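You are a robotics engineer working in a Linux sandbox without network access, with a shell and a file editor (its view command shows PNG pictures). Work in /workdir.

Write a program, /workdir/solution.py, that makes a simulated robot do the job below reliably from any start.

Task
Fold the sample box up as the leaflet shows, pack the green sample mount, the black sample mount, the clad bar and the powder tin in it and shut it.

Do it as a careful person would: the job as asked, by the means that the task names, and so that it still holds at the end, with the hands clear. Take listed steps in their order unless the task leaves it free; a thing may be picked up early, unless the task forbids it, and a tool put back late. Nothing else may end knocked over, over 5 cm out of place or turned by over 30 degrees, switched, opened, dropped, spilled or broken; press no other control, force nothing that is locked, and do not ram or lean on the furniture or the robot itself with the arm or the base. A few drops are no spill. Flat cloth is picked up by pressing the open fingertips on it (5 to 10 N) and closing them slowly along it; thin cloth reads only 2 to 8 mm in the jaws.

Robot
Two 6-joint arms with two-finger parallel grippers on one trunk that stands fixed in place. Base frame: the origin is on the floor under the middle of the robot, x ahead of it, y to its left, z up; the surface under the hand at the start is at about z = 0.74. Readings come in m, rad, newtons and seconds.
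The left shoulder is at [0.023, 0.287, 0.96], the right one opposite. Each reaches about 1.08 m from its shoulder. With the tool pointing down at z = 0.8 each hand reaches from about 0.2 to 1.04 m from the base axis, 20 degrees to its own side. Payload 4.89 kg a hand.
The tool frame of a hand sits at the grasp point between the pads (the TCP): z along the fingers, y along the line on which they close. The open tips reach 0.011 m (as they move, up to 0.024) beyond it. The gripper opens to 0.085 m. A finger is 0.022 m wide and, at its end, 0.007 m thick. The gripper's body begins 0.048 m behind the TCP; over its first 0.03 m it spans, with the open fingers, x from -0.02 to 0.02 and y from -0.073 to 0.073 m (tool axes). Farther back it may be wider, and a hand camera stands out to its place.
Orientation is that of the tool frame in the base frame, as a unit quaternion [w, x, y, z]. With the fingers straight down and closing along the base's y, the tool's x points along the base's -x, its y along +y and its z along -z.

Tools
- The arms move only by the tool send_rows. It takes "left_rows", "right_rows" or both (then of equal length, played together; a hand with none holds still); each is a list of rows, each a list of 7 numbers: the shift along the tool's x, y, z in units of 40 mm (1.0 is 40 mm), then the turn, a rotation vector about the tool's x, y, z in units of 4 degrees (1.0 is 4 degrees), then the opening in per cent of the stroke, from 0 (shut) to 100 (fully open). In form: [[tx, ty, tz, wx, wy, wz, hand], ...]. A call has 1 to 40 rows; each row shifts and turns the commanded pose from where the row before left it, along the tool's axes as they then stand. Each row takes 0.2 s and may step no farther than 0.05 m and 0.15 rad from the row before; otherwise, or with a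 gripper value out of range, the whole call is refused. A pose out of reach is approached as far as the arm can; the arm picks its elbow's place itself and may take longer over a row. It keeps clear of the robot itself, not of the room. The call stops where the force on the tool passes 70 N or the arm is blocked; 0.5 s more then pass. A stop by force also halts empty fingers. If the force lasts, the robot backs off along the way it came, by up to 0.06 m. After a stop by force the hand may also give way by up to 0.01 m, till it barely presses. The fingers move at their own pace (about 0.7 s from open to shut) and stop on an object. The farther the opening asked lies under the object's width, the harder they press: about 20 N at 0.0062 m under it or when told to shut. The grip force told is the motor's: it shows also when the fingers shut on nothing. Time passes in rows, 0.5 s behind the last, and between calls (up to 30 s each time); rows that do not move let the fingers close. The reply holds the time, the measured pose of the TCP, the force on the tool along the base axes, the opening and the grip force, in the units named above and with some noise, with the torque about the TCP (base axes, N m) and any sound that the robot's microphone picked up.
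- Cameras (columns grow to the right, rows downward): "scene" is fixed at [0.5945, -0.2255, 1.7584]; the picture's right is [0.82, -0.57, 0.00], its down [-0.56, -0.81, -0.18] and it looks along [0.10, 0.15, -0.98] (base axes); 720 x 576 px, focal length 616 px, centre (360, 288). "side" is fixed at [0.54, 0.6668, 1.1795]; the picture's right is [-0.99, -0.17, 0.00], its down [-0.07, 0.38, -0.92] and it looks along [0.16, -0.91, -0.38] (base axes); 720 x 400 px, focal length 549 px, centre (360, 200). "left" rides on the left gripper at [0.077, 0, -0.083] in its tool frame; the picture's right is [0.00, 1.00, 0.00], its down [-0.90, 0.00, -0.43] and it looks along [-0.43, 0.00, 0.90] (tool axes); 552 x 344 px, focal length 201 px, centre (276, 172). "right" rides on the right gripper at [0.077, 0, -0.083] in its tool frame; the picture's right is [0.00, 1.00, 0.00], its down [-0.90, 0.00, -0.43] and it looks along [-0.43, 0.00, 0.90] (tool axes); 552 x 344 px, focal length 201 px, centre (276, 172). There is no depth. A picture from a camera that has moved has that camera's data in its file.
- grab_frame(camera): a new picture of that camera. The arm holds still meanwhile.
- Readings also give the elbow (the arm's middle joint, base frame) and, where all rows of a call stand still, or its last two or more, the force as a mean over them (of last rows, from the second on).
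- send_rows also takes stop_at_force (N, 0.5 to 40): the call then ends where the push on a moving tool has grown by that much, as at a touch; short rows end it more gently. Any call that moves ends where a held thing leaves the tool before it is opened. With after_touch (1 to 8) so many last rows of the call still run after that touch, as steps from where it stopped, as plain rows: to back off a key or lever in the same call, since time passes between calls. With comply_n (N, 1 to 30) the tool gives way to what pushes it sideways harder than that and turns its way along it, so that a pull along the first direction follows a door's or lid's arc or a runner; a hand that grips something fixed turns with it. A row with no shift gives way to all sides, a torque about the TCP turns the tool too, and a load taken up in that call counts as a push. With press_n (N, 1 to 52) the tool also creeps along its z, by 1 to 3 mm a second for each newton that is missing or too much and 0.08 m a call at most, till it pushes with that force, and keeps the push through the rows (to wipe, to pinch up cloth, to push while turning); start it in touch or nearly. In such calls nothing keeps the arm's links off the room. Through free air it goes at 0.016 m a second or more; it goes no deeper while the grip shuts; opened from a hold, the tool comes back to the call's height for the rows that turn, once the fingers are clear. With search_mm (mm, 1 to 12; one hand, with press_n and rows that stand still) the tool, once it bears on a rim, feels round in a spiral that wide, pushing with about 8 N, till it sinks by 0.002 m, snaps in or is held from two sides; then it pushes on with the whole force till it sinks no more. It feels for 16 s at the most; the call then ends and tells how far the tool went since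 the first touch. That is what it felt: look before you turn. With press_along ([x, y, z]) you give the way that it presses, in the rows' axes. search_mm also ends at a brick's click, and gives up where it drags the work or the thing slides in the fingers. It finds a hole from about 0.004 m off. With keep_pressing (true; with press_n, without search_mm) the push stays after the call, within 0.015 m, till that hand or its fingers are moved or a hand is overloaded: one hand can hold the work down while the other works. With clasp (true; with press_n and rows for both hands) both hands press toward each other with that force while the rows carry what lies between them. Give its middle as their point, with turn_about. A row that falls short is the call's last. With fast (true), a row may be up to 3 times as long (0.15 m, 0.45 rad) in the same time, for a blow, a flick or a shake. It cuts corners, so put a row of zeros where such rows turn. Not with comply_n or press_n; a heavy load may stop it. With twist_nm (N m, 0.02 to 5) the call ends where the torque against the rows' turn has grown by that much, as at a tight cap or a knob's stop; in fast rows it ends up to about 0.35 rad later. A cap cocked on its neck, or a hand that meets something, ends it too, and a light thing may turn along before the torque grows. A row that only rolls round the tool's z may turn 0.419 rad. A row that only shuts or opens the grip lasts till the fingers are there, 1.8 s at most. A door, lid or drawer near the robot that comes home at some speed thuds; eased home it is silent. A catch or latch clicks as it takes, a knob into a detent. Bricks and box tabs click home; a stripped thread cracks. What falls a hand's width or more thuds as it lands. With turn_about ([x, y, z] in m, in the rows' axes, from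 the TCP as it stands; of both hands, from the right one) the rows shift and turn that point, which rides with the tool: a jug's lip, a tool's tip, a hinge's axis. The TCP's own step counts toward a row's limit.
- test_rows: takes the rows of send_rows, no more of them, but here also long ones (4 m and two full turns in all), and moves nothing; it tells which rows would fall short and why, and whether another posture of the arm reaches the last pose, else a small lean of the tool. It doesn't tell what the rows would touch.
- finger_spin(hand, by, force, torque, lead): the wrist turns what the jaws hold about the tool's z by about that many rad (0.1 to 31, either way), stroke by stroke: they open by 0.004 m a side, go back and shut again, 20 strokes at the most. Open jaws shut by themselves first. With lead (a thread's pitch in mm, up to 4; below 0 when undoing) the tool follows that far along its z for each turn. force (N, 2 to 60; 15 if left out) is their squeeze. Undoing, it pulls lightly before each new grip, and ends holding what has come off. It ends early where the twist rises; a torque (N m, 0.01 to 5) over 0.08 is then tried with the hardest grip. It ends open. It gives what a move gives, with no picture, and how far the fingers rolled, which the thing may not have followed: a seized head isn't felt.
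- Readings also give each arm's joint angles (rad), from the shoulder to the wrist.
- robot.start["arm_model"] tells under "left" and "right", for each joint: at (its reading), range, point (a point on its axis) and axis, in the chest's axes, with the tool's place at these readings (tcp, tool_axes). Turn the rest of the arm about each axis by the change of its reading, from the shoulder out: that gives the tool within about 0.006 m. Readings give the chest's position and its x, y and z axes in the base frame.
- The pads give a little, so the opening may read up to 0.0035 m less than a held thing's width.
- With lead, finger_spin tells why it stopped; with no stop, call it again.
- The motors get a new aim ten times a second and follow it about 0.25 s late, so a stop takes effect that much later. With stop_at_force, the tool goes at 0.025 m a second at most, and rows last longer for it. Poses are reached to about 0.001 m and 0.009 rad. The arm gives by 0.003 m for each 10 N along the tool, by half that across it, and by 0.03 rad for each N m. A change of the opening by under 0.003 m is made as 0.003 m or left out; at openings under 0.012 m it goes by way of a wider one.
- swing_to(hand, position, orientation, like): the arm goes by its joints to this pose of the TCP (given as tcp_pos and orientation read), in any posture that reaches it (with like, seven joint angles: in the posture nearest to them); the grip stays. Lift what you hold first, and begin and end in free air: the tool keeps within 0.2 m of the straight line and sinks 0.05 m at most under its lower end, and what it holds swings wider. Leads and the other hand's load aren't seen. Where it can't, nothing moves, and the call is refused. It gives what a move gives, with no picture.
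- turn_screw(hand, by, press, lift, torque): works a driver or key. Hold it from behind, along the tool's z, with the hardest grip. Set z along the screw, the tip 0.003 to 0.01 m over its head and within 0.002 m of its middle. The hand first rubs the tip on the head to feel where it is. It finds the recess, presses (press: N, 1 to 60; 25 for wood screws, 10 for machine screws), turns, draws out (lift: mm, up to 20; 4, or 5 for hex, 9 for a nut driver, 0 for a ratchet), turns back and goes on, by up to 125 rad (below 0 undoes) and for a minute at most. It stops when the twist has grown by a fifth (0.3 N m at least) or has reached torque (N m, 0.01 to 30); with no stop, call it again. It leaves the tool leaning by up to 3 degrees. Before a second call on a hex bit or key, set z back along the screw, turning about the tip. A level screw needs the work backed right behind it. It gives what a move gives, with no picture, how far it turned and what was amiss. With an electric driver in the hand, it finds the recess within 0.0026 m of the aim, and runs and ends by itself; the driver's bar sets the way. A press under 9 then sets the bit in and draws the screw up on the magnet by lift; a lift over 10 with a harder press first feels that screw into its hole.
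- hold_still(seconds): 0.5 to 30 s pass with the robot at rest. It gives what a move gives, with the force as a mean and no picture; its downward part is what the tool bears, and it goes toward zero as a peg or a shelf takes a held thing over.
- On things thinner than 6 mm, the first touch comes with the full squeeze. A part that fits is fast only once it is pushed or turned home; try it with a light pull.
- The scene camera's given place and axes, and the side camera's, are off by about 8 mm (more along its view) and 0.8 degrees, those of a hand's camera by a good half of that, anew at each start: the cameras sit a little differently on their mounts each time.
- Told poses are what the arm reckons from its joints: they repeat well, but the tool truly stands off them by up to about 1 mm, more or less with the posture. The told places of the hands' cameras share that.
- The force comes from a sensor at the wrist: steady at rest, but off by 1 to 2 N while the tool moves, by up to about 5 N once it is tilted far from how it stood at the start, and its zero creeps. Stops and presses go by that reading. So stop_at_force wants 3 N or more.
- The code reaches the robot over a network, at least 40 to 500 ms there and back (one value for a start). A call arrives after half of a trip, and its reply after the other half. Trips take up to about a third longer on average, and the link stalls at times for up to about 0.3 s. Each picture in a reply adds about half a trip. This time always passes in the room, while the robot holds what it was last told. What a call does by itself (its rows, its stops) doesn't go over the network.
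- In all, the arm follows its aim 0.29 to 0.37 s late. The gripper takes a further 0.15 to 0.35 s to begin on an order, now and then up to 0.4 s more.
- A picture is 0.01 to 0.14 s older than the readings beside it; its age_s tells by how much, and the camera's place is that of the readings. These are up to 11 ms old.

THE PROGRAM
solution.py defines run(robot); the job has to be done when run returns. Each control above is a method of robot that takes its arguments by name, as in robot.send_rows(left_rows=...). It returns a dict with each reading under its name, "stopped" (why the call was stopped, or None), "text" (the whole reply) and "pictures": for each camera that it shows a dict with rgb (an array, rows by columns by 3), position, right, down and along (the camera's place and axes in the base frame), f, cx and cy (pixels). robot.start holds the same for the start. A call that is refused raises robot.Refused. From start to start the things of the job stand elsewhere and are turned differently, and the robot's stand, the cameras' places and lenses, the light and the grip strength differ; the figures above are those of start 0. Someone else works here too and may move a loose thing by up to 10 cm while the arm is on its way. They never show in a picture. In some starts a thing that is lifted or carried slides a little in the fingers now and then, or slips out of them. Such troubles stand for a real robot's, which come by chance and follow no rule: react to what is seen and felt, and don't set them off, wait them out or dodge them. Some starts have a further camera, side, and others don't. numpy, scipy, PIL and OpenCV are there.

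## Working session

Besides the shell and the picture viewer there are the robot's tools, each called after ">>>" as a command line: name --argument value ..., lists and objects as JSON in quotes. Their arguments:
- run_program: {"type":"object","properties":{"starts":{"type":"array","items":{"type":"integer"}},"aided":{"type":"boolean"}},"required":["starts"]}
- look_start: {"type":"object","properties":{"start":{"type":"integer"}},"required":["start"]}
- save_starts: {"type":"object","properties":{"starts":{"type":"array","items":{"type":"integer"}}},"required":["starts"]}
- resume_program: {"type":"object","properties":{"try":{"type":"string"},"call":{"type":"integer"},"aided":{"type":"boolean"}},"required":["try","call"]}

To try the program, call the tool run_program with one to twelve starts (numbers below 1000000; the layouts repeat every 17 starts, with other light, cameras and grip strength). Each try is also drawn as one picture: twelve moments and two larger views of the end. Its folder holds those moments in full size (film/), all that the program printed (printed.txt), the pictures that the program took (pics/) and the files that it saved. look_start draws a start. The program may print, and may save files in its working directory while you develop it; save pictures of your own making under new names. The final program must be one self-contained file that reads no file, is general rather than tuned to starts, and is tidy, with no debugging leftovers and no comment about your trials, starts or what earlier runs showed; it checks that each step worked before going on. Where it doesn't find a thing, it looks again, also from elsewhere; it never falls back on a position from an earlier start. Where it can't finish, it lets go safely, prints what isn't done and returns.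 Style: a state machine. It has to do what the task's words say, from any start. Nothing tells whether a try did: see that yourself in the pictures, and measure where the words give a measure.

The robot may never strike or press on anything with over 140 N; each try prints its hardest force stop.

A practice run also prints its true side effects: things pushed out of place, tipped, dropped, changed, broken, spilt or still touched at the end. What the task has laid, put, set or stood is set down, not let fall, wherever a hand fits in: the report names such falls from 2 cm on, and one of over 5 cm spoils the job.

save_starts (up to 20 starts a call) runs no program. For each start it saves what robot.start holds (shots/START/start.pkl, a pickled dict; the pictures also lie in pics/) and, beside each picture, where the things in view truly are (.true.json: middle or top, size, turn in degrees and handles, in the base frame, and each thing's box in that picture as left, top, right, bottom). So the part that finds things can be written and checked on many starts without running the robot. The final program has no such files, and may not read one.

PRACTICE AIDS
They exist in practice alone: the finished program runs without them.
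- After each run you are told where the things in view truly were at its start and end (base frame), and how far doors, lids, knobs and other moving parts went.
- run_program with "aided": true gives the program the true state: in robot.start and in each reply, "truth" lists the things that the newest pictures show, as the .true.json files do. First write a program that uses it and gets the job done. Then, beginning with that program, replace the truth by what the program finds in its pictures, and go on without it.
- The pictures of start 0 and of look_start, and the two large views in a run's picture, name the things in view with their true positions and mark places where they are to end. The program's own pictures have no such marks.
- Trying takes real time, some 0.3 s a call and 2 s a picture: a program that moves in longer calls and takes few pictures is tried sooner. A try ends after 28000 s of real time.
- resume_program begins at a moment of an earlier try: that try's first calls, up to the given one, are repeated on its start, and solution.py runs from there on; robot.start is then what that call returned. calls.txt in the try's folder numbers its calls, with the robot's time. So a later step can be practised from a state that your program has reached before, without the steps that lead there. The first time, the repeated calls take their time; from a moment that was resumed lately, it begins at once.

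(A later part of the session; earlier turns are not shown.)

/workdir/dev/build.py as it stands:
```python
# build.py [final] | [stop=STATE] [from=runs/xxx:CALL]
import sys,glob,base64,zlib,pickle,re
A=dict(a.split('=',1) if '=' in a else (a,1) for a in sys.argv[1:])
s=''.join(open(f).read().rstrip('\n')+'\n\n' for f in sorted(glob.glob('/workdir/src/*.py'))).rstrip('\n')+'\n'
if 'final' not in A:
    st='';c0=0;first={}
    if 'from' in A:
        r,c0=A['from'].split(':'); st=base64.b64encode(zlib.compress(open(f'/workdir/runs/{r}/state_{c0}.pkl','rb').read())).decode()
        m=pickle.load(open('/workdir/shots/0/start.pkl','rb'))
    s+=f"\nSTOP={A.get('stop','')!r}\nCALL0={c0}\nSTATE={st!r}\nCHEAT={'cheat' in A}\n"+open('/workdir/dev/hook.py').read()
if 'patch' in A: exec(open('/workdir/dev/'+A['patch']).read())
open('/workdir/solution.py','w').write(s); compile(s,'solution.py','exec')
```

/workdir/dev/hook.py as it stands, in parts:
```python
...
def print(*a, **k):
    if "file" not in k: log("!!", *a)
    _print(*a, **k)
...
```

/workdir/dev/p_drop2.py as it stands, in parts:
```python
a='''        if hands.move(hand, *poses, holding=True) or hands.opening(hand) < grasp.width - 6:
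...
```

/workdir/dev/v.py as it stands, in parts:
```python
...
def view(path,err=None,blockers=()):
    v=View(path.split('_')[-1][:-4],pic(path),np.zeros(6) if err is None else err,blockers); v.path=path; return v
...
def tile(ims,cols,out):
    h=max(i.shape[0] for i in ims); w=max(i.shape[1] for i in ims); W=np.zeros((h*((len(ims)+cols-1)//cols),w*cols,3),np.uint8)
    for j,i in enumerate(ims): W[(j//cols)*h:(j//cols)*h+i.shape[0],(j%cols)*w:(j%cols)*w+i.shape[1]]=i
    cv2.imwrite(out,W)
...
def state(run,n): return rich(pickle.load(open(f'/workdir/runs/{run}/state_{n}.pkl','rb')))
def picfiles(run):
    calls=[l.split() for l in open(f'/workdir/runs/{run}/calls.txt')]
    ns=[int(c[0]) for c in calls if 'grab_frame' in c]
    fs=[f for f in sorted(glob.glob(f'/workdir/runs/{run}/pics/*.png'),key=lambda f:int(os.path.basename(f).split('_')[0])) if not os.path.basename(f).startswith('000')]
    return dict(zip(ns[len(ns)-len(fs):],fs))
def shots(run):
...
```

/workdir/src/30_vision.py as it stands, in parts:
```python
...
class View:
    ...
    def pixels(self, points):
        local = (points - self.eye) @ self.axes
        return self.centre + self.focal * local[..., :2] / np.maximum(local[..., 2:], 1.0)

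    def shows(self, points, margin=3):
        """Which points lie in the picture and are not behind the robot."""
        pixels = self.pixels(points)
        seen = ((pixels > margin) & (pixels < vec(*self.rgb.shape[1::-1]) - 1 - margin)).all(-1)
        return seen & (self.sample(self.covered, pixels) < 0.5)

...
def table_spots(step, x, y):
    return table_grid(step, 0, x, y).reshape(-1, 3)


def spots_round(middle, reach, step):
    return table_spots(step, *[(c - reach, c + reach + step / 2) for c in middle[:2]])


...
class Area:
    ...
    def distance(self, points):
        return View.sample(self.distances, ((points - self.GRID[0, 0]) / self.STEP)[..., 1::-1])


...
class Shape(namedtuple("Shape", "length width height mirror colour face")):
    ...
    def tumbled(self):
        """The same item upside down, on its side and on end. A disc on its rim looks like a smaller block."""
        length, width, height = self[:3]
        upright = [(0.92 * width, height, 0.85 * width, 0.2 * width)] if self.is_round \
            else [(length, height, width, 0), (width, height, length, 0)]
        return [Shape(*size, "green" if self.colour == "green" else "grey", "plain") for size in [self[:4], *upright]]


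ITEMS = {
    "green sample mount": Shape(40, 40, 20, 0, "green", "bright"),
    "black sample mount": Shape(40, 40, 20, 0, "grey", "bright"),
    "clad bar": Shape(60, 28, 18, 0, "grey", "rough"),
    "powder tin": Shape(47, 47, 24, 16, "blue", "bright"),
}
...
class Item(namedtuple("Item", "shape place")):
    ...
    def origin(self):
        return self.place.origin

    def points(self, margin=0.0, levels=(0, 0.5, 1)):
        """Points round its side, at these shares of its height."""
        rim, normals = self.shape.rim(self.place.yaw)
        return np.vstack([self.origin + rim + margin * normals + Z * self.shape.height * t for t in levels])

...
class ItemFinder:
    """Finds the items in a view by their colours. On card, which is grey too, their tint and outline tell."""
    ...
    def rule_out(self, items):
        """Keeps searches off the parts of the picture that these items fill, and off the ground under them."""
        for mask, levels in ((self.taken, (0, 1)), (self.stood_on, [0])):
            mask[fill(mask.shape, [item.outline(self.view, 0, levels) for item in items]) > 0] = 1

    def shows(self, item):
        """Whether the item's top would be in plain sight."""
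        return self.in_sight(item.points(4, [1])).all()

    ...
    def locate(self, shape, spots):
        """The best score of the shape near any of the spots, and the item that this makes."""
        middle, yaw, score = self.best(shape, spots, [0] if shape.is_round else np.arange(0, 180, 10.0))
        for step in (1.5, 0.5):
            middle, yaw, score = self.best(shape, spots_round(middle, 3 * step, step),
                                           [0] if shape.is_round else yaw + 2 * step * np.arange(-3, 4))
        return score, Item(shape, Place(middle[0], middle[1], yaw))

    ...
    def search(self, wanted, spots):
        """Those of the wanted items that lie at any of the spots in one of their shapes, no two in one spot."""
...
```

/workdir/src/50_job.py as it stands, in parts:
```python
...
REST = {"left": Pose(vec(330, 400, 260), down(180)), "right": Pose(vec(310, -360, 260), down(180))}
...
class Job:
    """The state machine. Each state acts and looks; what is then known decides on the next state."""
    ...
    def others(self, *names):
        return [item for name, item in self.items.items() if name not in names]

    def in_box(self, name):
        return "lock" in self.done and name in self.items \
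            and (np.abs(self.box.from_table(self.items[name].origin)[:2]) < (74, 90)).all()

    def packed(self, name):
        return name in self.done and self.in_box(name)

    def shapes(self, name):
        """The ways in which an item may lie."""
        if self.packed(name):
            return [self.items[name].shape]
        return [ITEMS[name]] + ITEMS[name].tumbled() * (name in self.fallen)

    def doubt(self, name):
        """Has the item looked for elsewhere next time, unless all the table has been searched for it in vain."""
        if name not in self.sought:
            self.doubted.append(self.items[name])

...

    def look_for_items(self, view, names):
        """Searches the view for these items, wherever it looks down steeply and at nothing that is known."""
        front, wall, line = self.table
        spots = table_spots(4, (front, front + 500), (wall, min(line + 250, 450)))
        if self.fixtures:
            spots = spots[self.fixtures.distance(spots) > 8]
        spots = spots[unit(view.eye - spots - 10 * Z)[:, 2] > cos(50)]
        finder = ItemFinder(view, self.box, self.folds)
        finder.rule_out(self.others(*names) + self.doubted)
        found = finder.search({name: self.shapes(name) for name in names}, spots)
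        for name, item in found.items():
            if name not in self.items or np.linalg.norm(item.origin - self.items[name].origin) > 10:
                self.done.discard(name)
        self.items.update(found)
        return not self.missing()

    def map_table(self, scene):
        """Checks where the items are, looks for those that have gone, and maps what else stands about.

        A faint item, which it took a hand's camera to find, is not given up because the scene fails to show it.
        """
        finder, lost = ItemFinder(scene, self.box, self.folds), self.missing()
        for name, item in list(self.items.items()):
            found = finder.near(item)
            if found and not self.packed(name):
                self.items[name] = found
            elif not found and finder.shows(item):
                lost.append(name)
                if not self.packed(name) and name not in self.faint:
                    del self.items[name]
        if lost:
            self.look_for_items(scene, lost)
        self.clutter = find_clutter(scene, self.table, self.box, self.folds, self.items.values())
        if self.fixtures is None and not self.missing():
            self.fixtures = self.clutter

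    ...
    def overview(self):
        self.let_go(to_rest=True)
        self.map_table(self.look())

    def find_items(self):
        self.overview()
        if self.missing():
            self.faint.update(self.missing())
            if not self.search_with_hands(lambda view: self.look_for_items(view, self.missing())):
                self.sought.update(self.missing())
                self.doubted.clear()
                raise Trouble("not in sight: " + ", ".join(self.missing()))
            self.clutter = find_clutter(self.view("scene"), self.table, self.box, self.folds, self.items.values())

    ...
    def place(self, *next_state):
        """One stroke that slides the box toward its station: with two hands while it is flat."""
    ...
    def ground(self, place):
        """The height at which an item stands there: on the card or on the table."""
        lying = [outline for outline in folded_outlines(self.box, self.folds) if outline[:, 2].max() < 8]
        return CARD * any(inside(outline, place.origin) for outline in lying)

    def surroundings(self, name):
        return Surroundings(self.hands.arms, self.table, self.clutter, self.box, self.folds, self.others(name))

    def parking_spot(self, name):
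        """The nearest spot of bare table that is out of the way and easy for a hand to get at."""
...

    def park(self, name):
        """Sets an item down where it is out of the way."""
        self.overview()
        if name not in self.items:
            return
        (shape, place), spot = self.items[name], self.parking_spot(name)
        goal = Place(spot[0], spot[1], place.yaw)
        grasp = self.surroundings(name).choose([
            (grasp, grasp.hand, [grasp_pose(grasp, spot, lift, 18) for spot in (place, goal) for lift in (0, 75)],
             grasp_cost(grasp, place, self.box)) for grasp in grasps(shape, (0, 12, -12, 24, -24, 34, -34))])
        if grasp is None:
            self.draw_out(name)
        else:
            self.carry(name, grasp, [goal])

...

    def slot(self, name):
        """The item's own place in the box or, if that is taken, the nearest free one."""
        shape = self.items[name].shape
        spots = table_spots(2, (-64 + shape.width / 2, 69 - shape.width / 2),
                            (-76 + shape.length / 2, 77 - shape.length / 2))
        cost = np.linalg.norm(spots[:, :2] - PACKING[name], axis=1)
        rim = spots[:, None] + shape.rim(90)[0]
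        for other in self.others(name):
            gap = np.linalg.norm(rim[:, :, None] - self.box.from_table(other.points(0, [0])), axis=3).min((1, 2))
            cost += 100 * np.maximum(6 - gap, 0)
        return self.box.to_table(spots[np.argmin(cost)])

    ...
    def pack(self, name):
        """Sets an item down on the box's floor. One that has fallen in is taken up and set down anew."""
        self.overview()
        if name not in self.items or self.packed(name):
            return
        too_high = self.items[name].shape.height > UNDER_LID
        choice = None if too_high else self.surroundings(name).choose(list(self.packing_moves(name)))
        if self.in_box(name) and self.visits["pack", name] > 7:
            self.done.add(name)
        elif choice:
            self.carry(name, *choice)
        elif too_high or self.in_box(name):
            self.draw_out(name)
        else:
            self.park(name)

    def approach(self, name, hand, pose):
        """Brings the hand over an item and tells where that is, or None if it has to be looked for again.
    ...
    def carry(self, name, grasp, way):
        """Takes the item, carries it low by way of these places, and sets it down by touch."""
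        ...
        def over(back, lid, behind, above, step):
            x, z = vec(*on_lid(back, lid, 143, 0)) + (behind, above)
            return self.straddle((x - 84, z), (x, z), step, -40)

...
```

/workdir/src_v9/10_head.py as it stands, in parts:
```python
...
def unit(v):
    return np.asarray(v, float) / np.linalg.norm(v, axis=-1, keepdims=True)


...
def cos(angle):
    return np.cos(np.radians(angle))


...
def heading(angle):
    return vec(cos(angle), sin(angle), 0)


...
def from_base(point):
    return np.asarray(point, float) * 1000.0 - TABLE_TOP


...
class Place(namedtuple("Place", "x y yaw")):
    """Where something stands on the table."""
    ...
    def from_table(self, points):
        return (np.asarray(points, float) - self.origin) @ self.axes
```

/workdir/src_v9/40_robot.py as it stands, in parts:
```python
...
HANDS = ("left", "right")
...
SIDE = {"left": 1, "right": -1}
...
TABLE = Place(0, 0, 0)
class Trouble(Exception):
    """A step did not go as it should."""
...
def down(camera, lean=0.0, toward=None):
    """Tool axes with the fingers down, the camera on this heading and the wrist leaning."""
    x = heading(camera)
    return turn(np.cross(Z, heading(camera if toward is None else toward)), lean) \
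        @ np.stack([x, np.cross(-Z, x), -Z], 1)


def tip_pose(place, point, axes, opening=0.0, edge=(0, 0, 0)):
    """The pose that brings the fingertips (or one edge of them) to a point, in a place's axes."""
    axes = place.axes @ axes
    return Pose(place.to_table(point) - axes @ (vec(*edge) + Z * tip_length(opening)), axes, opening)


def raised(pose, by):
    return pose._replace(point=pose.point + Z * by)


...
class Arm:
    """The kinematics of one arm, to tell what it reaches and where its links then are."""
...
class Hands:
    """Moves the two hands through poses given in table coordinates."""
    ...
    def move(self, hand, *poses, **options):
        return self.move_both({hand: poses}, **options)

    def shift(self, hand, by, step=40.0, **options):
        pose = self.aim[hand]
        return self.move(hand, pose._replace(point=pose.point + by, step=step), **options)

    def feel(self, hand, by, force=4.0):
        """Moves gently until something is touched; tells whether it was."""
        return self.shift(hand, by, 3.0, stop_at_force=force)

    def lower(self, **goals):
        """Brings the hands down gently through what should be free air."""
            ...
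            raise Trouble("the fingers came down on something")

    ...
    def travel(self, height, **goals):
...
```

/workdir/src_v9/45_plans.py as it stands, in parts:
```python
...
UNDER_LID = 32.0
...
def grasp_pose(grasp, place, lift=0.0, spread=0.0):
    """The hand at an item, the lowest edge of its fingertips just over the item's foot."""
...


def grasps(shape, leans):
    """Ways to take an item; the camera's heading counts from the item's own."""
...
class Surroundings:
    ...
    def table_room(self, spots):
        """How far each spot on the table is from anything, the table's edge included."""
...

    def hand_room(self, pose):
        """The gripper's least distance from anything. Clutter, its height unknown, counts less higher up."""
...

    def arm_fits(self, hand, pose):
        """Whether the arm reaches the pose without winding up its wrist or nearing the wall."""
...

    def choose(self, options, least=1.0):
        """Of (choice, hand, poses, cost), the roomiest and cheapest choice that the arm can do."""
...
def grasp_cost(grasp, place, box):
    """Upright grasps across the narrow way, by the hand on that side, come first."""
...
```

```bash
cd /workdir && cat > dev/off.py <<'E'
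exec(open('/workdir/dev/v.py').read())
def job(run,n):
    d=state(run,n); J=Job.__new__(Job); st=d.pop('start'); J.T=d.pop('T'); d.pop('aim'); J.__dict__.update(d)
    J.hands=Hands.__new__(Hands); J.hands.arms={h:Arm(st,h) for h in HANDS}; return J
def outline(im,v,item,k,col,x0=0,y0=0):
    for lv in (0,1):
        for p in v.pixels(item.points(0,[lv])): cv2.circle(im,tuple(np.round(((p-(x0,y0)+0.5)*k-0.5)*8).astype(int)),10,col,-1,cv2.LINE_AA,3)
def crop(v,pt,items=(),r=45,k=5):
    x,y=v.pixels(pt).round().astype(int); x0,y0=np.clip(x-r,0,v.rgb.shape[1]-2*r),np.clip(y-r,0,v.rgb.shape[0]-2*r)
    im=cv2.resize(v.rgb[y0:y0+2*r,x0:x0+2*r].astype(np.uint8)[:,:,::-1],None,fx=k,fy=k,interpolation=cv2.INTER_CUBIC)
    for it,col in zip(items,((0,0,255),(0,255,0),(255,0,0))): outline(im,v,it,k,col,x0,y0)
    return im
E
cat > dev/t38.py <<'E'
exec(open('/workdir/dev/off.py').read())
ims=[]
for run,c,name,ns in (('070_start176',432,'clad bar',(434,430,431,437)),('070_start179',555,'powder tin',(558,560,567,590))):
    J=job(run,c); B=shots(run); P=picfiles(run)
    for n in ns:
        while n not in B: n+=1
        v=view(P[n],B[n]['errors'][B[n]['camera']],B[n]['balls']); print(n,v.camera,B[n]['truth'][name])
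        ims.append(crop(v,J.items[name].origin+Z*15,[J.items[name]] if n==ns[0] else [],k=4))
tile(ims,4,'/workdir/a.png')
J=job('070_start179',647); print(J.T['powder tin'], J.T['sample box lid'])
E
python3 dev/t38.py
```

```text
434 scene {'name': 'clad bar', 'centre': [0.628, -0.205, 0.752], 'size': [0.06, 0.028, 0.018], 'yaw': 97.0, 'tilt': 0, 'foot_top_z': [0.743, 0.761]}
430 left {'name': 'clad bar', 'centre': [0.628, -0.205, 0.752], 'size': [0.06, 0.028, 0.018], 'yaw': 97.0, 'tilt': 0, 'foot_top_z': [0.743, 0.761]}
431 right {'name': 'clad bar', 'centre': [0.628, -0.205, 0.752], 'size': [0.06, 0.028, 0.018], 'yaw': 97.0, 'tilt': 0, 'foot_top_z': [0.743, 0.761]}
437 left {'name': 'clad bar', 'centre': [0.628, -0.205, 0.752], 'size': [0.06, 0.028, 0.018], 'yaw': 97.0, 'tilt': 0, 'foot_top_z': [0.743, 0.761]}
558 scene {'name': 'powder tin', 'centre': [0.58, -0.211, 0.767], 'size': [0.047, 0.047, 0.024], 'yaw': 48.0, 'tilt': 44, 'foot_top_z': [0.735, 0.798]}
560 left {'name': 'powder tin', 'centre': [0.58, -0.211, 0.767], 'size': [0.047, 0.047, 0.024], 'yaw': 48.0, 'tilt': 44, 'foot_top_z': [0.735, 0.798]}
567 scene {'name': 'powder tin', 'centre': [0.58, -0.211, 0.767], 'size': [0.047, 0.047, 0.024], 'yaw': 48.0, 'tilt': 43, 'foot_top_z': [0.735, 0.798]}
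590 scene {'name': 'powder tin', 'centre': [0.58, -0.211, 0.767], 'size': [0.047, 0.047, 0.024], 'yaw': 48.0, 'tilt': 43, 'foot_top_z': [0.735, 0.798]}
{'name': 'powder tin', 'centre': [0.576, -0.205, 0.755], 'size': [0.047, 0.047, 0.024], 'yaw': 59.0, 'tilt': 0, 'foot_top_z': [0.743, 0.767]} {'name': 'sample box lid', 'centre': [0.6, -0.141, 0.777], 'moves': 'turns', 'axis': [0.04, -1.0, 0.0], 'pivot': [0.672, -0.138, 0.78], 'now': 92.1, 'shut_open': [90.0, 0.0]}
```

View /workdir/a.png

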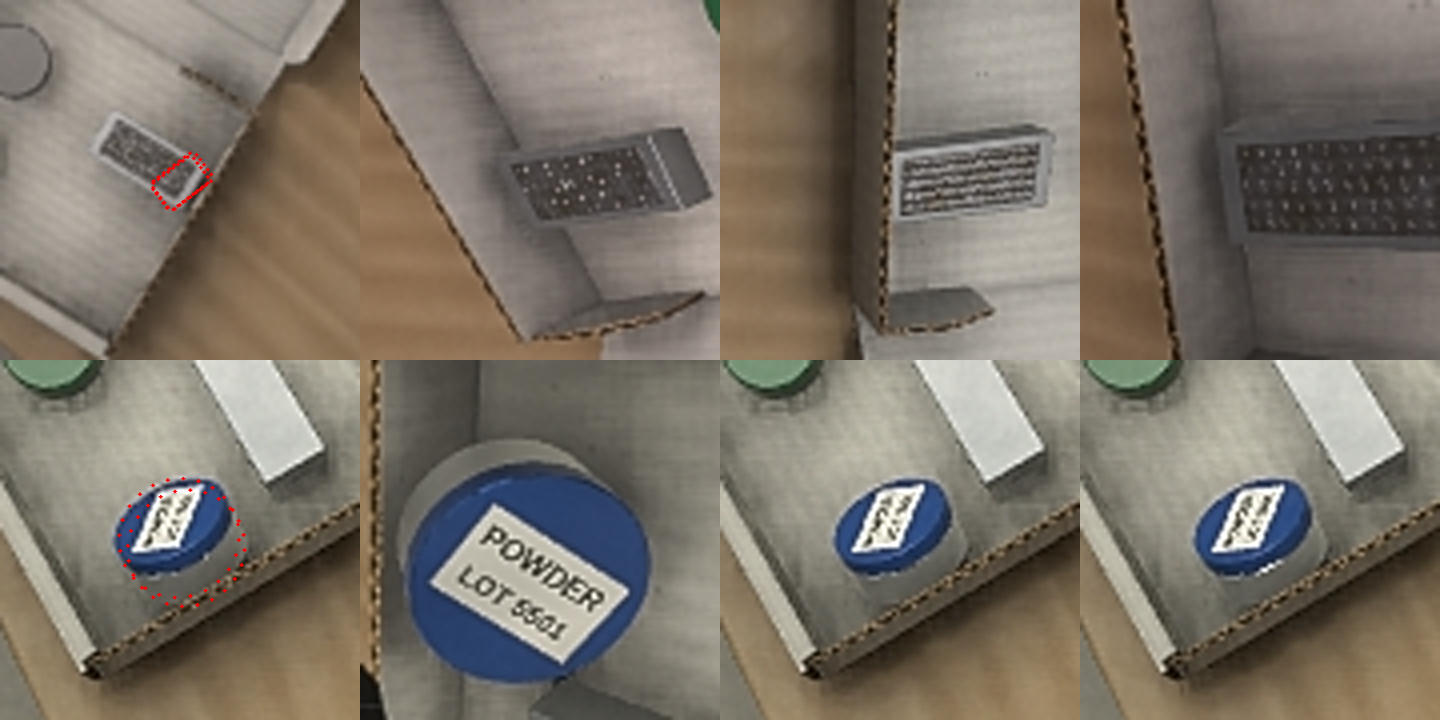

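```bash
cd /workdir && cat dev/t33.py | head -40; cat > dev/t39.py <<'E'
exec(open('/workdir/dev/off.py').read())
for run,c,name,ns in (('070_start176',432,'clad bar',(429,430,431,432,434,437,440,443)),('070_start189',450,'black sample mount',(448,449,450,452,454,469,482)),('070_start179',555,'powder tin',(558,560,567)),('070_start221',367,'black sample mount',(365,366,367)),('070_start191',492,'black sample mount',(490,491,492))):
    J=job(run,c); B=shots(run); P=picfiles(run)
    for n in ns:
        if n not in B: continue
        v=view(P[n],B[n]['errors'][B[n]['camera']],B[n]['balls']); t=from_base(B[n]['truth'][name]['centre']); F=ItemFinder(v,J.box,J.folds)
        print(run[-3:],n,v.camera,[(round(float(s),2),round(float(np.linalg.norm(i.origin[:2]-t[:2])))) for s,i in (F.locate(sh,spots_round(t,27,3)) for sh in [ITEMS[name]]+ITEMS[name].tumbled())])
E
python3 dev/t39.py
```

```text
exec(open('/workdir/dev/v.py').read())
def library(lo=42,hi=99,cams=('scene',),every=3,dense=()):
    for run in sorted(os.listdir('/workdir/runs')):
        if not run[:3].isdigit() or not lo<=int(run[:3])<=hi or not os.path.exists(f'/workdir/runs/{run}/shots.pkl'): continue
        B=shots(run); P=picfiles(run)
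        ks=[n for n,d in B.items() if d['truth'] and d['camera'] in cams and d['folds'].get('inner wall',0)>70 and d['folds']['lid']<60 and d['folds']['flap']>40 and d['folds']['back wall']<50 and n in P]
        last=None; k=0
        for n in ks:
            d=B[n]; T=d['truth']
            if any(x not in T for x in ITEMS) or 'sample box' not in T: continue
            if np.hypot(*(np.array(T['sample box']['centre'][:2])*1000-d['box'][:2]))>4: continue
            key=(d['camera'],tuple(tuple(np.round(T[x]['centre'],2)) for x in ITEMS))
            if key==last and d['camera']=='scene': continue
            last=key; k+=1
            odd=any(T[x].get('tilt',0)>20 for x in ITEMS)
            if k%every and not odd: continue
            yield run,n,view(P[n],d['errors'][d['camera']],d['balls']),Place(*d['box']),d['folds'],T
def true_item(name,t):
    tilt=t.get('tilt',0); h=(t['foot_top_z'][1]-t['foot_top_z'][0])*1000 if 'foot_top_z' in t else ITEMS[name].height
    sh=ITEMS[name] if tilt<20 else ITEMS[name].tumbled()[0] if tilt>160 else min(ITEMS[name].tumbled()[1:],key=lambda s:abs(s.height-h))
    return Item(sh,Place(t['centre'][0]*1000,t['centre'][1]*1000,t['yaw']))
if __name__=='__main__':
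    for run,n,v,box,folds,T in library(every=4):
        F=ItemFinder(v,box,folds); soft=cv2.GaussianBlur(v.rgb,(0,0),0.7); L=np.log((soft+3)/(v.wood+3)); cool=(L[...,2]-L[...,0]).astype(np.float32)
        m=cv2.erode(F.card,np.ones((9,9),np.uint8))>0; m&=v.covered<.5
        if m.sum()<500: continue
        c0=np.median(cool[m]); s=f"{run} {n:3d} card {c0:.2f} p80 {np.percentile(cool[m],80)-c0:+.3f} sd {np.median(np.abs(cool[m]-c0))*1.48:.3f}"
        for name in ('black sample mount','clad bar','powder tin'):
            it=true_item(name,T[name])
            if not F.shows(it) or (name=='powder tin' and it.shape==ITEMS[name]): continue
            vals=v.at(cool,it.points(-4,[1]))-c0; inb=(np.abs(box.from_table(it.origin)[:2])<90).all()
            s+=f" | {name[:5]}{'*' if inb else ' '} t{T[name].get('tilt',0):3.0f} {np.percentile(vals,20):+.2f} {np.median(vals):+.2f}"
        print(s)
176 430 left [(0.85, 1), (0.53, 0), (0.32, 5), (0.37, 17)]
176 431 right [(0.86, 5), (0.53, 6), (0.28, 6), (0.32, 8)]
176 432 scene [(0.63, 4), (0.53, 4), (0.31, 8), (0.64, 23)]
176 434 scene [(0.62, 4), (0.53, 4), (0.29, 8), (0.67, 23)]
176 437 left [(0.88, 4), (0.75, 4), (0.61, 10), (0.66, 10)]
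176 440 scene [(0.64, 4), (0.54, 4), (0.29, 8), (0.66, 23)]
189 448 left [(1.0, 2), (0.85, 2), (0.79, 3)]
189 449 right [(0.45, 2), (0.24, 2), (0.22, 9)]
189 450 scene [(0.69, 1), (0.59, 1), (0.75, 2)]
189 452 scene [(0.59, 2), (0.5, 2), (0.69, 0)]
189 454 left [(1.0, 1), (0.85, 1), (0.81, 5)]
189 469 right [(1.0, 1), (0.85, 1), (0.75, 6)]
179 558 scene [(0.57, 3), (0.72, 2), (0.68, 6)]
179 560 left [(0.8, 8), (0.72, 2), (0.77, 6)]
179 567 scene [(0.53, 10), (0.72, 2), (0.69, 6)]
221 365 left [(0.46, 3), (0.62, 2), (0.85, 1)]
221 366 right [(0.69, 13), (0.83, 13), (0.79, 1)]
221 367 scene [(0.11, 15), (0.12, 13), (0.85, 2)]
191 490 left [(0.25, 27), (0.46, 7), (0.84, 4)]
191 491 right [(0.32, 35), (0.27, 36), (0.72, 3)]
191 492 scene [(0.29, 5), (0.3, 5), (0.85, 1)]
```

```bash
cd /workdir && cat > dev/t40.py <<'E'
exec(open('/workdir/dev/off.py').read())
for run,c,name in (('070_start221',367,'black sample mount'),('070_start191',492,'black sample mount'),('070_start171',375,'green sample mount'),('070_start171',400,'green sample mount')):
    J=job(run,c); shape,place=J.items[name]; around=J.surroundings(name); print(run,J.box.from_table(place.origin),place.yaw-J.box.yaw)
    top=place.origin+Z*(J.ground(place)+shape.height)
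    for toward in (place.yaw+90,place.yaw-90):
        pull=(32 if J.in_box(name) else 70)*heading(toward)
        print('  ',round(toward),around.table_room(place.origin+np.outer(np.linspace(0,1,11),pull)).round())
        for hand,side,lean in product(HANDS,(1,-1),(45,20)):
            pose=tip_pose(TABLE,top,down(toward+90*side,lean,toward),0,(0,7*side,0)); poses=[raised(pose,60),pose,pose._replace(point=pose.point+pull)]
            print('       ',hand,side,lean,[round(around.hand_room(p)) for p in poses],all(around.arm_fits(hand,p) for p in poses))
    for g in grasps(shape,(0,)):
        print('  grasp',tuple(g),[round(around.hand_room(grasp_pose(g,place,l,18))) for l in (3,13,75)],around.arm_fits(g.hand,grasp_pose(g,place,3,18)))
E
python3 dev/t40.py
```

```text
070_start221 [19.39 57.43  0.  ] -7.7580557774427685
   88 [29. 31. 28. 25. 21. 18. 15. 12.  9.  6.  3.]
        left 1 45 [64, 6, -4] True
        left 1 20 [66, 21, -2] True
        left -1 45 [42, 6, -4] False
        left -1 20 [58, 21, -2] False
        right 1 45 [64, 6, -4] True
        right 1 20 [66, 21, -2] True
        right -1 45 [42, 6, -4] False
        right -1 20 [58, 21, -2] False
   -92 [29. 28. 26. 25. 23. 22. 21. 21. 20. 20. 20.]
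        left 1 45 [64, 25, 22] False
        left 1 20 [64, 20, 22] False
        left -1 45 [66, 25, 22] False
        left -1 20 [64, 20, 22] True
        right 1 45 [64, 25, 22] False
        right 1 20 [64, 20, 22] False
        right -1 45 [66, 25, 22] True
        right -1 20 [64, 20, 22] True
  grasp ('left', 20, 0, 0) [-6, -1, 40] False
  grasp ('left', 20, 180, 0) [-6, -1, 40] True
  grasp ('left', 36.800000000000004, 90, 0) [1, 2, 47] True
  grasp ('left', 36.800000000000004, 270, 0) [1, 2, 47] True
  grasp ('right', 20, 0, 0) [-6, -1, 40] False
  grasp ('right', 20, 180, 0) [-6, -1, 40] True
  grasp ('right', 36.800000000000004, 90, 0) [1, 2, 47] True
  grasp ('right', 36.800000000000004, 270, 0) [1, 2, 47] True
070_start191 [13.6 75.8  0. ] 1.5043290377453844
   93 [16. 12.  9.  6.  3.  1.  2.  5.  9. 12. 15.]
        left 1 45 [58, 4, 7] True
        left 1 20 [59, 12, 2] True
        left -1 45 [58, 4, 7] False
        left -1 20 [59, 12, 2] False
        right 1 45 [58, 4, 7] True
        right 1 20 [59, 12, 2] True
        right -1 45 [58, 4, 7] False
        right -1 20 [59, 12, 2] False
   -87 [16. 19. 22. 25. 28. 26. 24. 23. 22. 21. 20.]
        left 1 45 [57, 9, 21] False
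        left 1 20 [58, 4, 22] False
        left -1 45 [59, 9, 21] True
        left -1 20 [58, 4, 22] True
        right 1 45 [57, 9, 21] False
        right 1 20 [58, 4, 22] False
        right -1 45 [59, 9, 21] True
        right -1 20 [58, 4, 22] True
  grasp ('left', 20, 0, 0) [-4, -4, 39] False
  grasp ('left', 20, 180, 0) [-4, -4, 39] True
  grasp ('left', 36.800000000000004, 90, 0) [2, 4, 41] True
  grasp ('left', 36.800000000000004, 270, 0) [2, 4, 41] True
  grasp ('right', 20, 0, 0) [-4, -4, 39] False
  grasp ('right', 20, 180, 0) [-4, -4, 39] True
  grasp ('right', 36.800000000000004, 90, 0) [2, 4, 41] True
  grasp ('right', 36.800000000000004, 270, 0) [2, 4, 41] True
070_start171 [-19.07 102.37   0.  ] -0.7658543536520508
   96 [ 9. 16. 23. 30. 37. 44. 51. 55. 54. 53. 53.]
        left 1 45 [54, 1, 69] True
        left 1 20 [54, -4, 65] True
        left -1 45 [54, 1, 69] False
        left -1 20 [54, -4, 65] False
        right 1 45 [54, 1, 69] True
        right 1 20 [54, -4, 65] True
        right -1 45 [54, 1, 69] False
        right -1 20 [54, -4, 65] False
   -84 [ 9.  2.  3. 10. 17. 24. 31. 38. 45. 48. 48.]
        left 1 45 [54, 0, 27] False
        left 1 20 [54, 4, 37] False
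        left -1 45 [54, 0, 27] False
        left -1 20 [54, 4, 37] True
        right 1 45 [54, 0, 27] False
        right 1 20 [54, 4, 37] False
        right -1 45 [54, 0, 27] True
        right -1 20 [54, 4, 37] True
  grasp ('left', 20, 0, 0) [3, 3, 40] False
  grasp ('left', 20, 180, 0) [3, 3, 40] True
  grasp ('left', 36.800000000000004, 90, 0) [-4, -2, 40] True
  grasp ('left', 36.800000000000004, 270, 0) [-4, -2, 40] True
  grasp ('right', 20, 0, 0) [3, 3, 40] False
  grasp ('right', 20, 180, 0) [3, 3, 40] True
  grasp ('right', 36.800000000000004, 90, 0) [-4, -2, 40] True
  grasp ('right', 36.800000000000004, 270, 0) [-4, -2, 40] True
070_start171 [-17.19 124.67   0.  ] -10.110807677286612
   93 [31. 38. 45. 52. 59. 59. 59. 58. 58. 58. 57.]
        left 1 45 [61, 21, 90] True
        left 1 20 [60, 16, 85] True
        left -1 45 [61, 21, 90] False
        left -1 20 [60, 16, 85] False
        right 1 45 [61, 21, 90] True
        right 1 20 [60, 16, 85] True
        right -1 45 [61, 21, 90] False
        right -1 20 [60, 16, 85] False
   -87 [31. 24. 18. 11.  4.  2.  8. 15. 22. 29. 36.]
        left 1 45 [60, 3, 17] False
        left 1 20 [61, 17, 23] False
        left -1 45 [60, 3, 17] True
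        left -1 20 [61, 17, 23] True
        right 1 45 [60, 3, 17] False
        right 1 20 [61, 17, 23] False
        right -1 45 [60, 3, 17] True
        right -1 20 [61, 17, 23] True
  grasp ('left', 20, 0, 0) [-7, -4, 39] False
  grasp ('left', 20, 180, 0) [-7, -4, 39] True
  grasp ('left', 36.800000000000004, 90, 0) [10, 13, 44] True
  grasp ('left', 36.800000000000004, 270, 0) [10, 13, 44] True
  grasp ('right', 20, 0, 0) [-7, -4, 39] False
  grasp ('right', 20, 180, 0) [-7, -4, 39] True
  grasp ('right', 36.800000000000004, 90, 0) [10, 13, 44] True
  grasp ('right', 36.800000000000004, 270, 0) [10, 13, 44] True
```

```bash
cd /workdir && cp -r src /tmp/src_before_inspect && python3 - <<'E'
p='src/50_job.py'; s=open(p).read()
a=s.index('    def park(self, name):'); b=s.index('    def slot(self, name):')
s=s[:a]+'''    def pick_out(self, name):
        """Looks the table over for an item. A hand's camera tells from close by how a fallen one lies."""
        self.overview()
        if name in self.items and name in self.fallen and not self.packed(name):
            place = self.items[name].place
            poses = [tip_pose(TABLE, place.origin + (30, 0, z), down(180)) for z in (110, 150, 190)]
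            choice = self.surroundings(name).choose([
                ((hand, pose), hand, [pose], pose.point[2] / 10 - SIDE[hand] * np.sign(place.y - self.box.y))
                for hand in HANDS for pose in poses], least=15)
            if choice:
                hand, pose = choice
                self.hands.travel(175, **{hand: pose})
                if self.look_for_items(self.view(hand), [name], spots_round(place, 30, 3)):
                    self.faint.add(name)
                self.hands.travel(175, **{hand: REST[hand]})
        return name in self.items

    def park(self, name):
        if self.pick_out(name):
            self.dislodge(name, self.set_aside, self.draw_out)

    def dislodge(self, name, *means):
        """Moves an item by the first of the means for which there is room."""
        if not any(move(name) for move in means):
            self.doubt(name)
            del self.items[name]
            raise Trouble("no way to get at the " + name)

    def set_aside(self, name):
        """Sets an item down where it is out of the way, if the fingers fit round it."""
        (shape, place), spot = self.items[name], self.parking_spot(name)
        goal = Place(spot[0], spot[1], place.yaw)
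        grasp = self.surroundings(name).choose([
            (grasp, grasp.hand, [grasp_pose(grasp, spot, lift, 18) for spot in (place, goal) for lift in (0, 75)],
             grasp_cost(grasp, place, self.box)) for grasp in grasps(shape, (0, 12, -12, 24, -24, 34, -34))])
        if grasp:
            self.carry(name, grasp, [goal])
        return grasp is not None

    def draw_out(self, name):
        """Draws an item into the open with shut fingertips pressed on its top. One that stands high tips over."""
        hands, (shape, place), around = self.hands, self.items[name], self.surroundings(name)
        top, options = place.origin + Z * (self.ground(place) + shape.height), []
        headings = (place.yaw + 90, place.yaw - 90) if shape.height > UNDER_LID else range(0, 360, 30)
        for toward, hand, side, lean in product(headings, HANDS, (1, -1), (45, 20)):
            pull = (32 if self.in_box(name) else 70) * heading(toward)
            pose = tip_pose(TABLE, top + 3 * unit(pull), down(toward + 90 * side, lean, toward), 0, (0, 7 * side, 0))
            room = around.table_room(place.origin + np.outer(np.linspace(0, 1, 11), pull))
            if room.min() > min(room[0], 18) - 3 and room[-1] > min(room[0], shape.width / 2) + 3:
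                poses = [raised(pose, 60), pose, pose._replace(point=pose.point + pull)]
                options.append(((hand, pose, pull), hand, poses, -room[-1] / 2 - lean / 5))
        choice = around.choose(options)
        if choice is None:
            return False
        hand, pose, pull = choice
        found = self.approach(name, hand, raised(pose, 60))
        if found:
            del self.items[name]
            height = max(56, top[2] + 14)
            hands.lower(**{hand: pose._replace(point=pose.point + found.origin - top + height * Z)})
            if not hands.feel(hand, (12 - height) * Z):
                raise Trouble(f"the {name} is not under the fingers")
            hands.shift(hand, -(1 + min(self.visits["pack", name], 5)) * Z)
            hands.shift(hand, pull, 6)
            hands.shift(hand, 50 * Z, 10)
        return True

'''+s[b:]
old='''        self.overview()
        if name not in self.items or self.packed(name):
            return
'''
assert s.count(old)==1
s=s.replace(old,'''        if not self.pick_out(name) or self.packed(name):
            return
''')
old='''        elif too_high or self.in_box(name):
            self.draw_out(name)
        else:
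            self.park(name)
'''
assert s.count(old)==1
s=s.replace(old,'''        elif too_high == self.in_box(name):
            self.dislodge(name, self.set_aside, self.draw_out)
        else:
            self.dislodge(name, self.draw_out, self.set_aside)
''')
a=s.index('    def look_for_items(self'); b=s.index('    def map_table(self')
s=s[:a]+'''    def look_for_items(self, view, names, spots=None):
        """Searches the view for these items, wherever it looks down steeply and at nothing that is known."""
        front, wall, line = self.table
        if spots is None:
            spots = table_spots(4, (front, front + 500), (wall, min(line + 250, 450)))
        if self.fixtures:
            spots = spots[self.fixtures.distance(spots) > 8]
        spots = spots[unit(view.eye - spots - 10 * Z)[:, 2] > cos(50)]
        finder = ItemFinder(view, self.box, self.folds)
        finder.rule_out(self.others(*names) + self.doubted)
        found = finder.search({name: self.shapes(name) for name in names}, spots)
        for name, item in found.items():
            if name not in self.items or np.linalg.norm(item.origin - self.items[name].origin) > 10:
                self.done.discard(name)
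        self.items.update(found)
        return len(found) == len(names)

'''+s[b:]
open(p,'w').write(s)
E
grep -n "look_for_items" src/50_job.py; sed -n '/^def table_grid/,/^def folded_outlines/p' src/30_vision.py
```

```text
219:    def look_for_items(self, view, names, spots=None):
251:            self.look_for_items(scene, lost)
309:            if not self.search_with_hands(lambda view: self.look_for_items(view, self.missing())):
615:                if self.look_for_items(self.view(hand), [name], spots_round(place, 30, 3)):
def table_grid(step, z, x, y):
    xs, ys = np.arange(*x, step, dtype=float), np.arange(*y, step, dtype=float)
    return np.stack(np.broadcast_arrays(xs[:, None], ys[None], z), -1)


def table_spots(step, x, y):
    return table_grid(step, 0, x, y).reshape(-1, 3)


def spots_round(middle, reach, step):
    return table_spots(step, *[(c - reach, c + reach + step / 2) for c in middle[:2]])


def folded_outlines(place, folds):
```

```bash
cd /workdir && python3 - <<'E'
p='src/50_job.py'; s=open(p).read()
s=s.replace('''-(1 + min(self.visits["pack", name], 5)) * Z)''','''-np.clip(self.visits["pack", name], 2, 6) * Z)''')
old='''        if self.fixtures:
            spots = spots[self.fixtures.distance(spots) > 8]
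        spots = spots[unit(view.eye - spots - 10 * Z)[:, 2] > cos(50)]
        finder = ItemFinder(view, self.box, self.folds)
        finder.rule_out(self.others(*names) + self.doubted)
'''
assert old in s
s=s.replace(old,'''        spots = spots[unit(view.eye - spots - 10 * Z)[:, 2] > cos(50)]
        finder = ItemFinder(view, self.box, self.folds)
        finder.rule_out(self.others(*names) + self.doubted)
        if self.fixtures:
            spots = spots[self.fixtures.distance(spots) > 8]
            finder.rule_out_area(self.fixtures)
''')
open(p,'w').write(s)
p='src/30_vision.py'; s=open(p).read()
old='''    def shows(self, item):
'''
assert s.count(old)==1
s=s.replace(old,'''    def rule_out_area(self, area):
        """Keeps searches off the part of the picture that shows this area of the table."""
        eye, rays = self.view.eye, self.view.rays(np.indices(self.taken.shape).transpose(1, 2, 0)[..., ::-1])
        self.taken[area.distance(eye - rays * eye[2] / np.minimum(rays[..., 2:], -0.1)) < 1] = 1

'''+old)
open(p,'w').write(s)
E
cat > dev/t41.py <<'E'
exec(open('/workdir/dev/off.py').read())
run='070_start176'; J=job(run,437); B=shots(run); P=picfiles(run); n=453
v=view(P[n],B[n]['errors'][B[n]['camera']],B[n]['balls']); name='clad bar'
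J.doubt(name); del J.items[name]; t=time.time(); print(J.look_for_items(v,[name]),J.items.get(name),time.time()-t)
F=ItemFinder(v,J.box,J.folds); F.rule_out_area(J.fixtures)
im=v.rgb.copy(); im[...,0]=np.where(F.taken>0,255,im[...,0]); cv2.imwrite('/workdir/a.png',im[...,::-1].astype(np.uint8))
E
python3 dev/t41.py
```

```text
True Item(shape=Shape(length=28, width=18, height=60, mirror=0, colour='grey', face='plain'), place=Place(x=np.float64(704.0), y=np.float64(-401.5), yaw=np.float64(82.0))) 2.380326271057129
```

View /workdir/a.png

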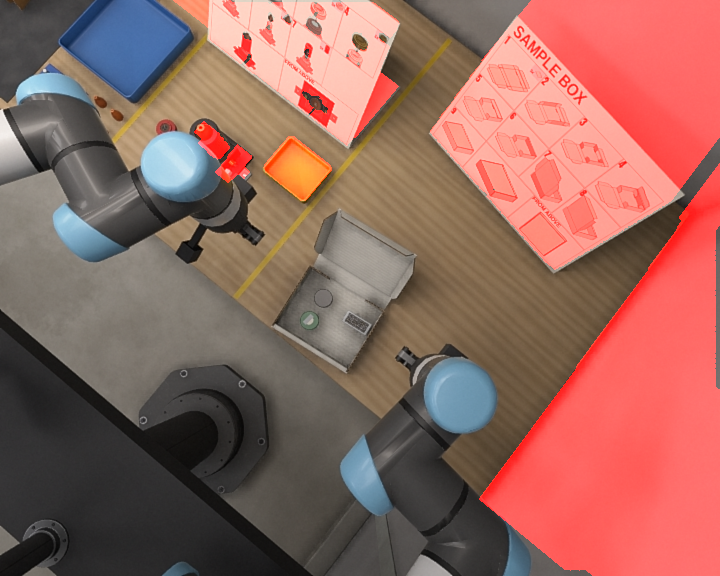

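```bash
cd /workdir && cat > dev/t41.py <<'E'
exec(open('/workdir/dev/off.py').read())
run='070_start176'; J=job(run,437); B=shots(run); P=picfiles(run); n=max(k for k in B if k<451 and B[k]['camera']=='scene'); print(n)
v=view(P[n],B[n]['errors'][B[n]['camera']],B[n]['balls']); name='clad bar'
J.doubt(name); del J.items[name]; t=time.time(); print(J.look_for_items(v,[name]),J.items.get(name),time.time()-t)
E
python3 dev/t41.py; python3 dev/build.py from=070_start221:367 stop=squeeze
```

```text
449
True Item(shape=Shape(length=28, width=18, height=60, mirror=0, colour='grey', face='plain'), place=Place(x=np.float64(687.0), y=np.float64(276.5), yaw=np.float64(78.0))) 3.2471041679382324
```

>>> resume_program --try "070_start221" --call 367 --aided true

```text
start 221: the program ran to its end; ended at 1057 s after 75 calls; force stops 0; side effects: none; picture: runs/071_start221/film.png
truly, at the start (base frame, m): sample box middle [0.695, -0.121, 0.741], turned -82.0 degrees; green sample mount middle [0.625, 0.067, 0.75], turned -18.0 degrees; sample box inside top [0.696, -0.121, 0.743], turned -82.0 degrees; black sample mount middle [0.674, 0.137, 0.75], turned 79.0 degrees; clad bar middle [0.644, -0.393, 0.749], turned -89.0 degrees; powder tin middle [0.897, -0.357, 0.752], turned -131.0 degrees; sample box right front ear middle [0.613, -0.244, 0.741], turned to 0.0 degrees (shut 90.0, open 0.0); outer cone middle [0.73, 0.315, 0.876], turned -90.0 degrees; sample box right side middle [0.709, -0.231, 0.741], turned to 0.0 degrees (shut 90.0, open 0.0); sample box inner wall middle [0.554, -0.14, 0.741], turned to 0.0 degrees (shut 90.0, open 0.0); sample box wall top middle [0.577, -0.137, 0.741], turned to 0.0 degrees (shut 90.0, open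 0.0); sample box front wall middle [0.599, -0.134, 0.741], turned to -0.0 degrees (shut 90.0, open 0.0); union nut middle [0.73, 0.315, 0.839], turned -90.0 degrees; sample box left front ear middle [0.584, -0.024, 0.741], turned to 0.0 degrees (shut 90.0, open 0.0); sample box left side middle [0.68, -0.011, 0.741], turned to 0.0 degrees (shut 90.0, open 0.0); sample box right back ear middle [0.804, -0.219, 0.741], turned to 0.0 degrees (shut 90.0, open 0.0)
truly, at the end (base frame, m): sample box middle [0.599, -0.143, 0.741], turned -84.0 degrees; green sample mount middle [0.571, -0.112, 0.753], turned 27.0 degrees; sample box inside top [0.601, -0.143, 0.743], turned -84.0 degrees; black sample mount middle [0.625, -0.106, 0.753], turned -51.0 degrees; clad bar middle [0.634, -0.173, 0.752], turned -84.0 degrees; powder tin middle [0.58, -0.176, 0.755], turned -126.0 degrees; sample box wall top middle [0.526, -0.15, 0.78], turned to 92.7 degrees (shut 90.0, open 0.0); sample box inner wall middle [0.53, -0.149, 0.761], turned to 86.3 degrees (shut 90.0, open 0.0); sample box right front ear middle [0.533, -0.217, 0.761], turned to 89.5 degrees (shut 90.0, open 0.0); sample box front wall middle [0.523, -0.15, 0.761], turned to 89.2 degrees (shut 90.0, open 0.0); sample box right side middle [0.608, -0.234, 0.761], turned to 89.6 degrees (shut 90.0, open 0.0); sample box right back ear middle [0.679, -0.205, 0.761], turned to 89.0 degrees (shut 90.0, open 0.0); sample box left front ear middle [0.52, -0.083, 0.761], turned to 89.5 degrees (shut 90.0, open 0.0); sample box back wall middle [0.691, -0.134, 0.753], turned to 36.8 degrees (shut 90.0, open 0.0); sample box left side middle [0.59, -0.052, 0.761], turned to 89.7 degrees (shut 90.0, open 0.0); sample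 box left back ear middle [0.665, -0.067, 0.761], turned to 90.2 degrees (shut 90.0, open 0.0)
truly, parts that move: sample box right front ear turns from 90 (shut) to 0 (open) degrees: 0 at the start, -45.3 to 153.5 on the way, 89.5 at the end; sample box right side turns from 90 (shut) to 0 (open) degrees: 0 at the start, -0.1 to 150.6 on the way, 89.6 at the end; sample box inner wall turns from 90 (shut) to 0 (open) degrees: 0 at the start, -0.6 to 109.1 on the way, 86.3 at the end; sample box wall top turns from 90 (shut) to 0 (open) degrees: 0 at the start, -0.5 to 98.9 on the way, 92.7 at the end; sample box front wall turns from 90 (shut) to 0 (open) degrees: -0 at the start, -0 to 90.8 on the way, 89.2 at the end; sample box left front ear turns from 90 (shut) to 0 (open) degrees: 0 at the start, -48.1 to 157.6 on the way, 89.5 at the end; sample box left side turns from 90 (shut) to 0 (open) degrees: 0 at the start, -0.1 to 151.3 on the way, 89.7 at the end; sample box right back ear turns from 90 (shut) to 0 (open) degrees: 0 at the start, -45.3 to 152 on the way, 89 at the end
pack black sample mount: the fingers came down on something
```

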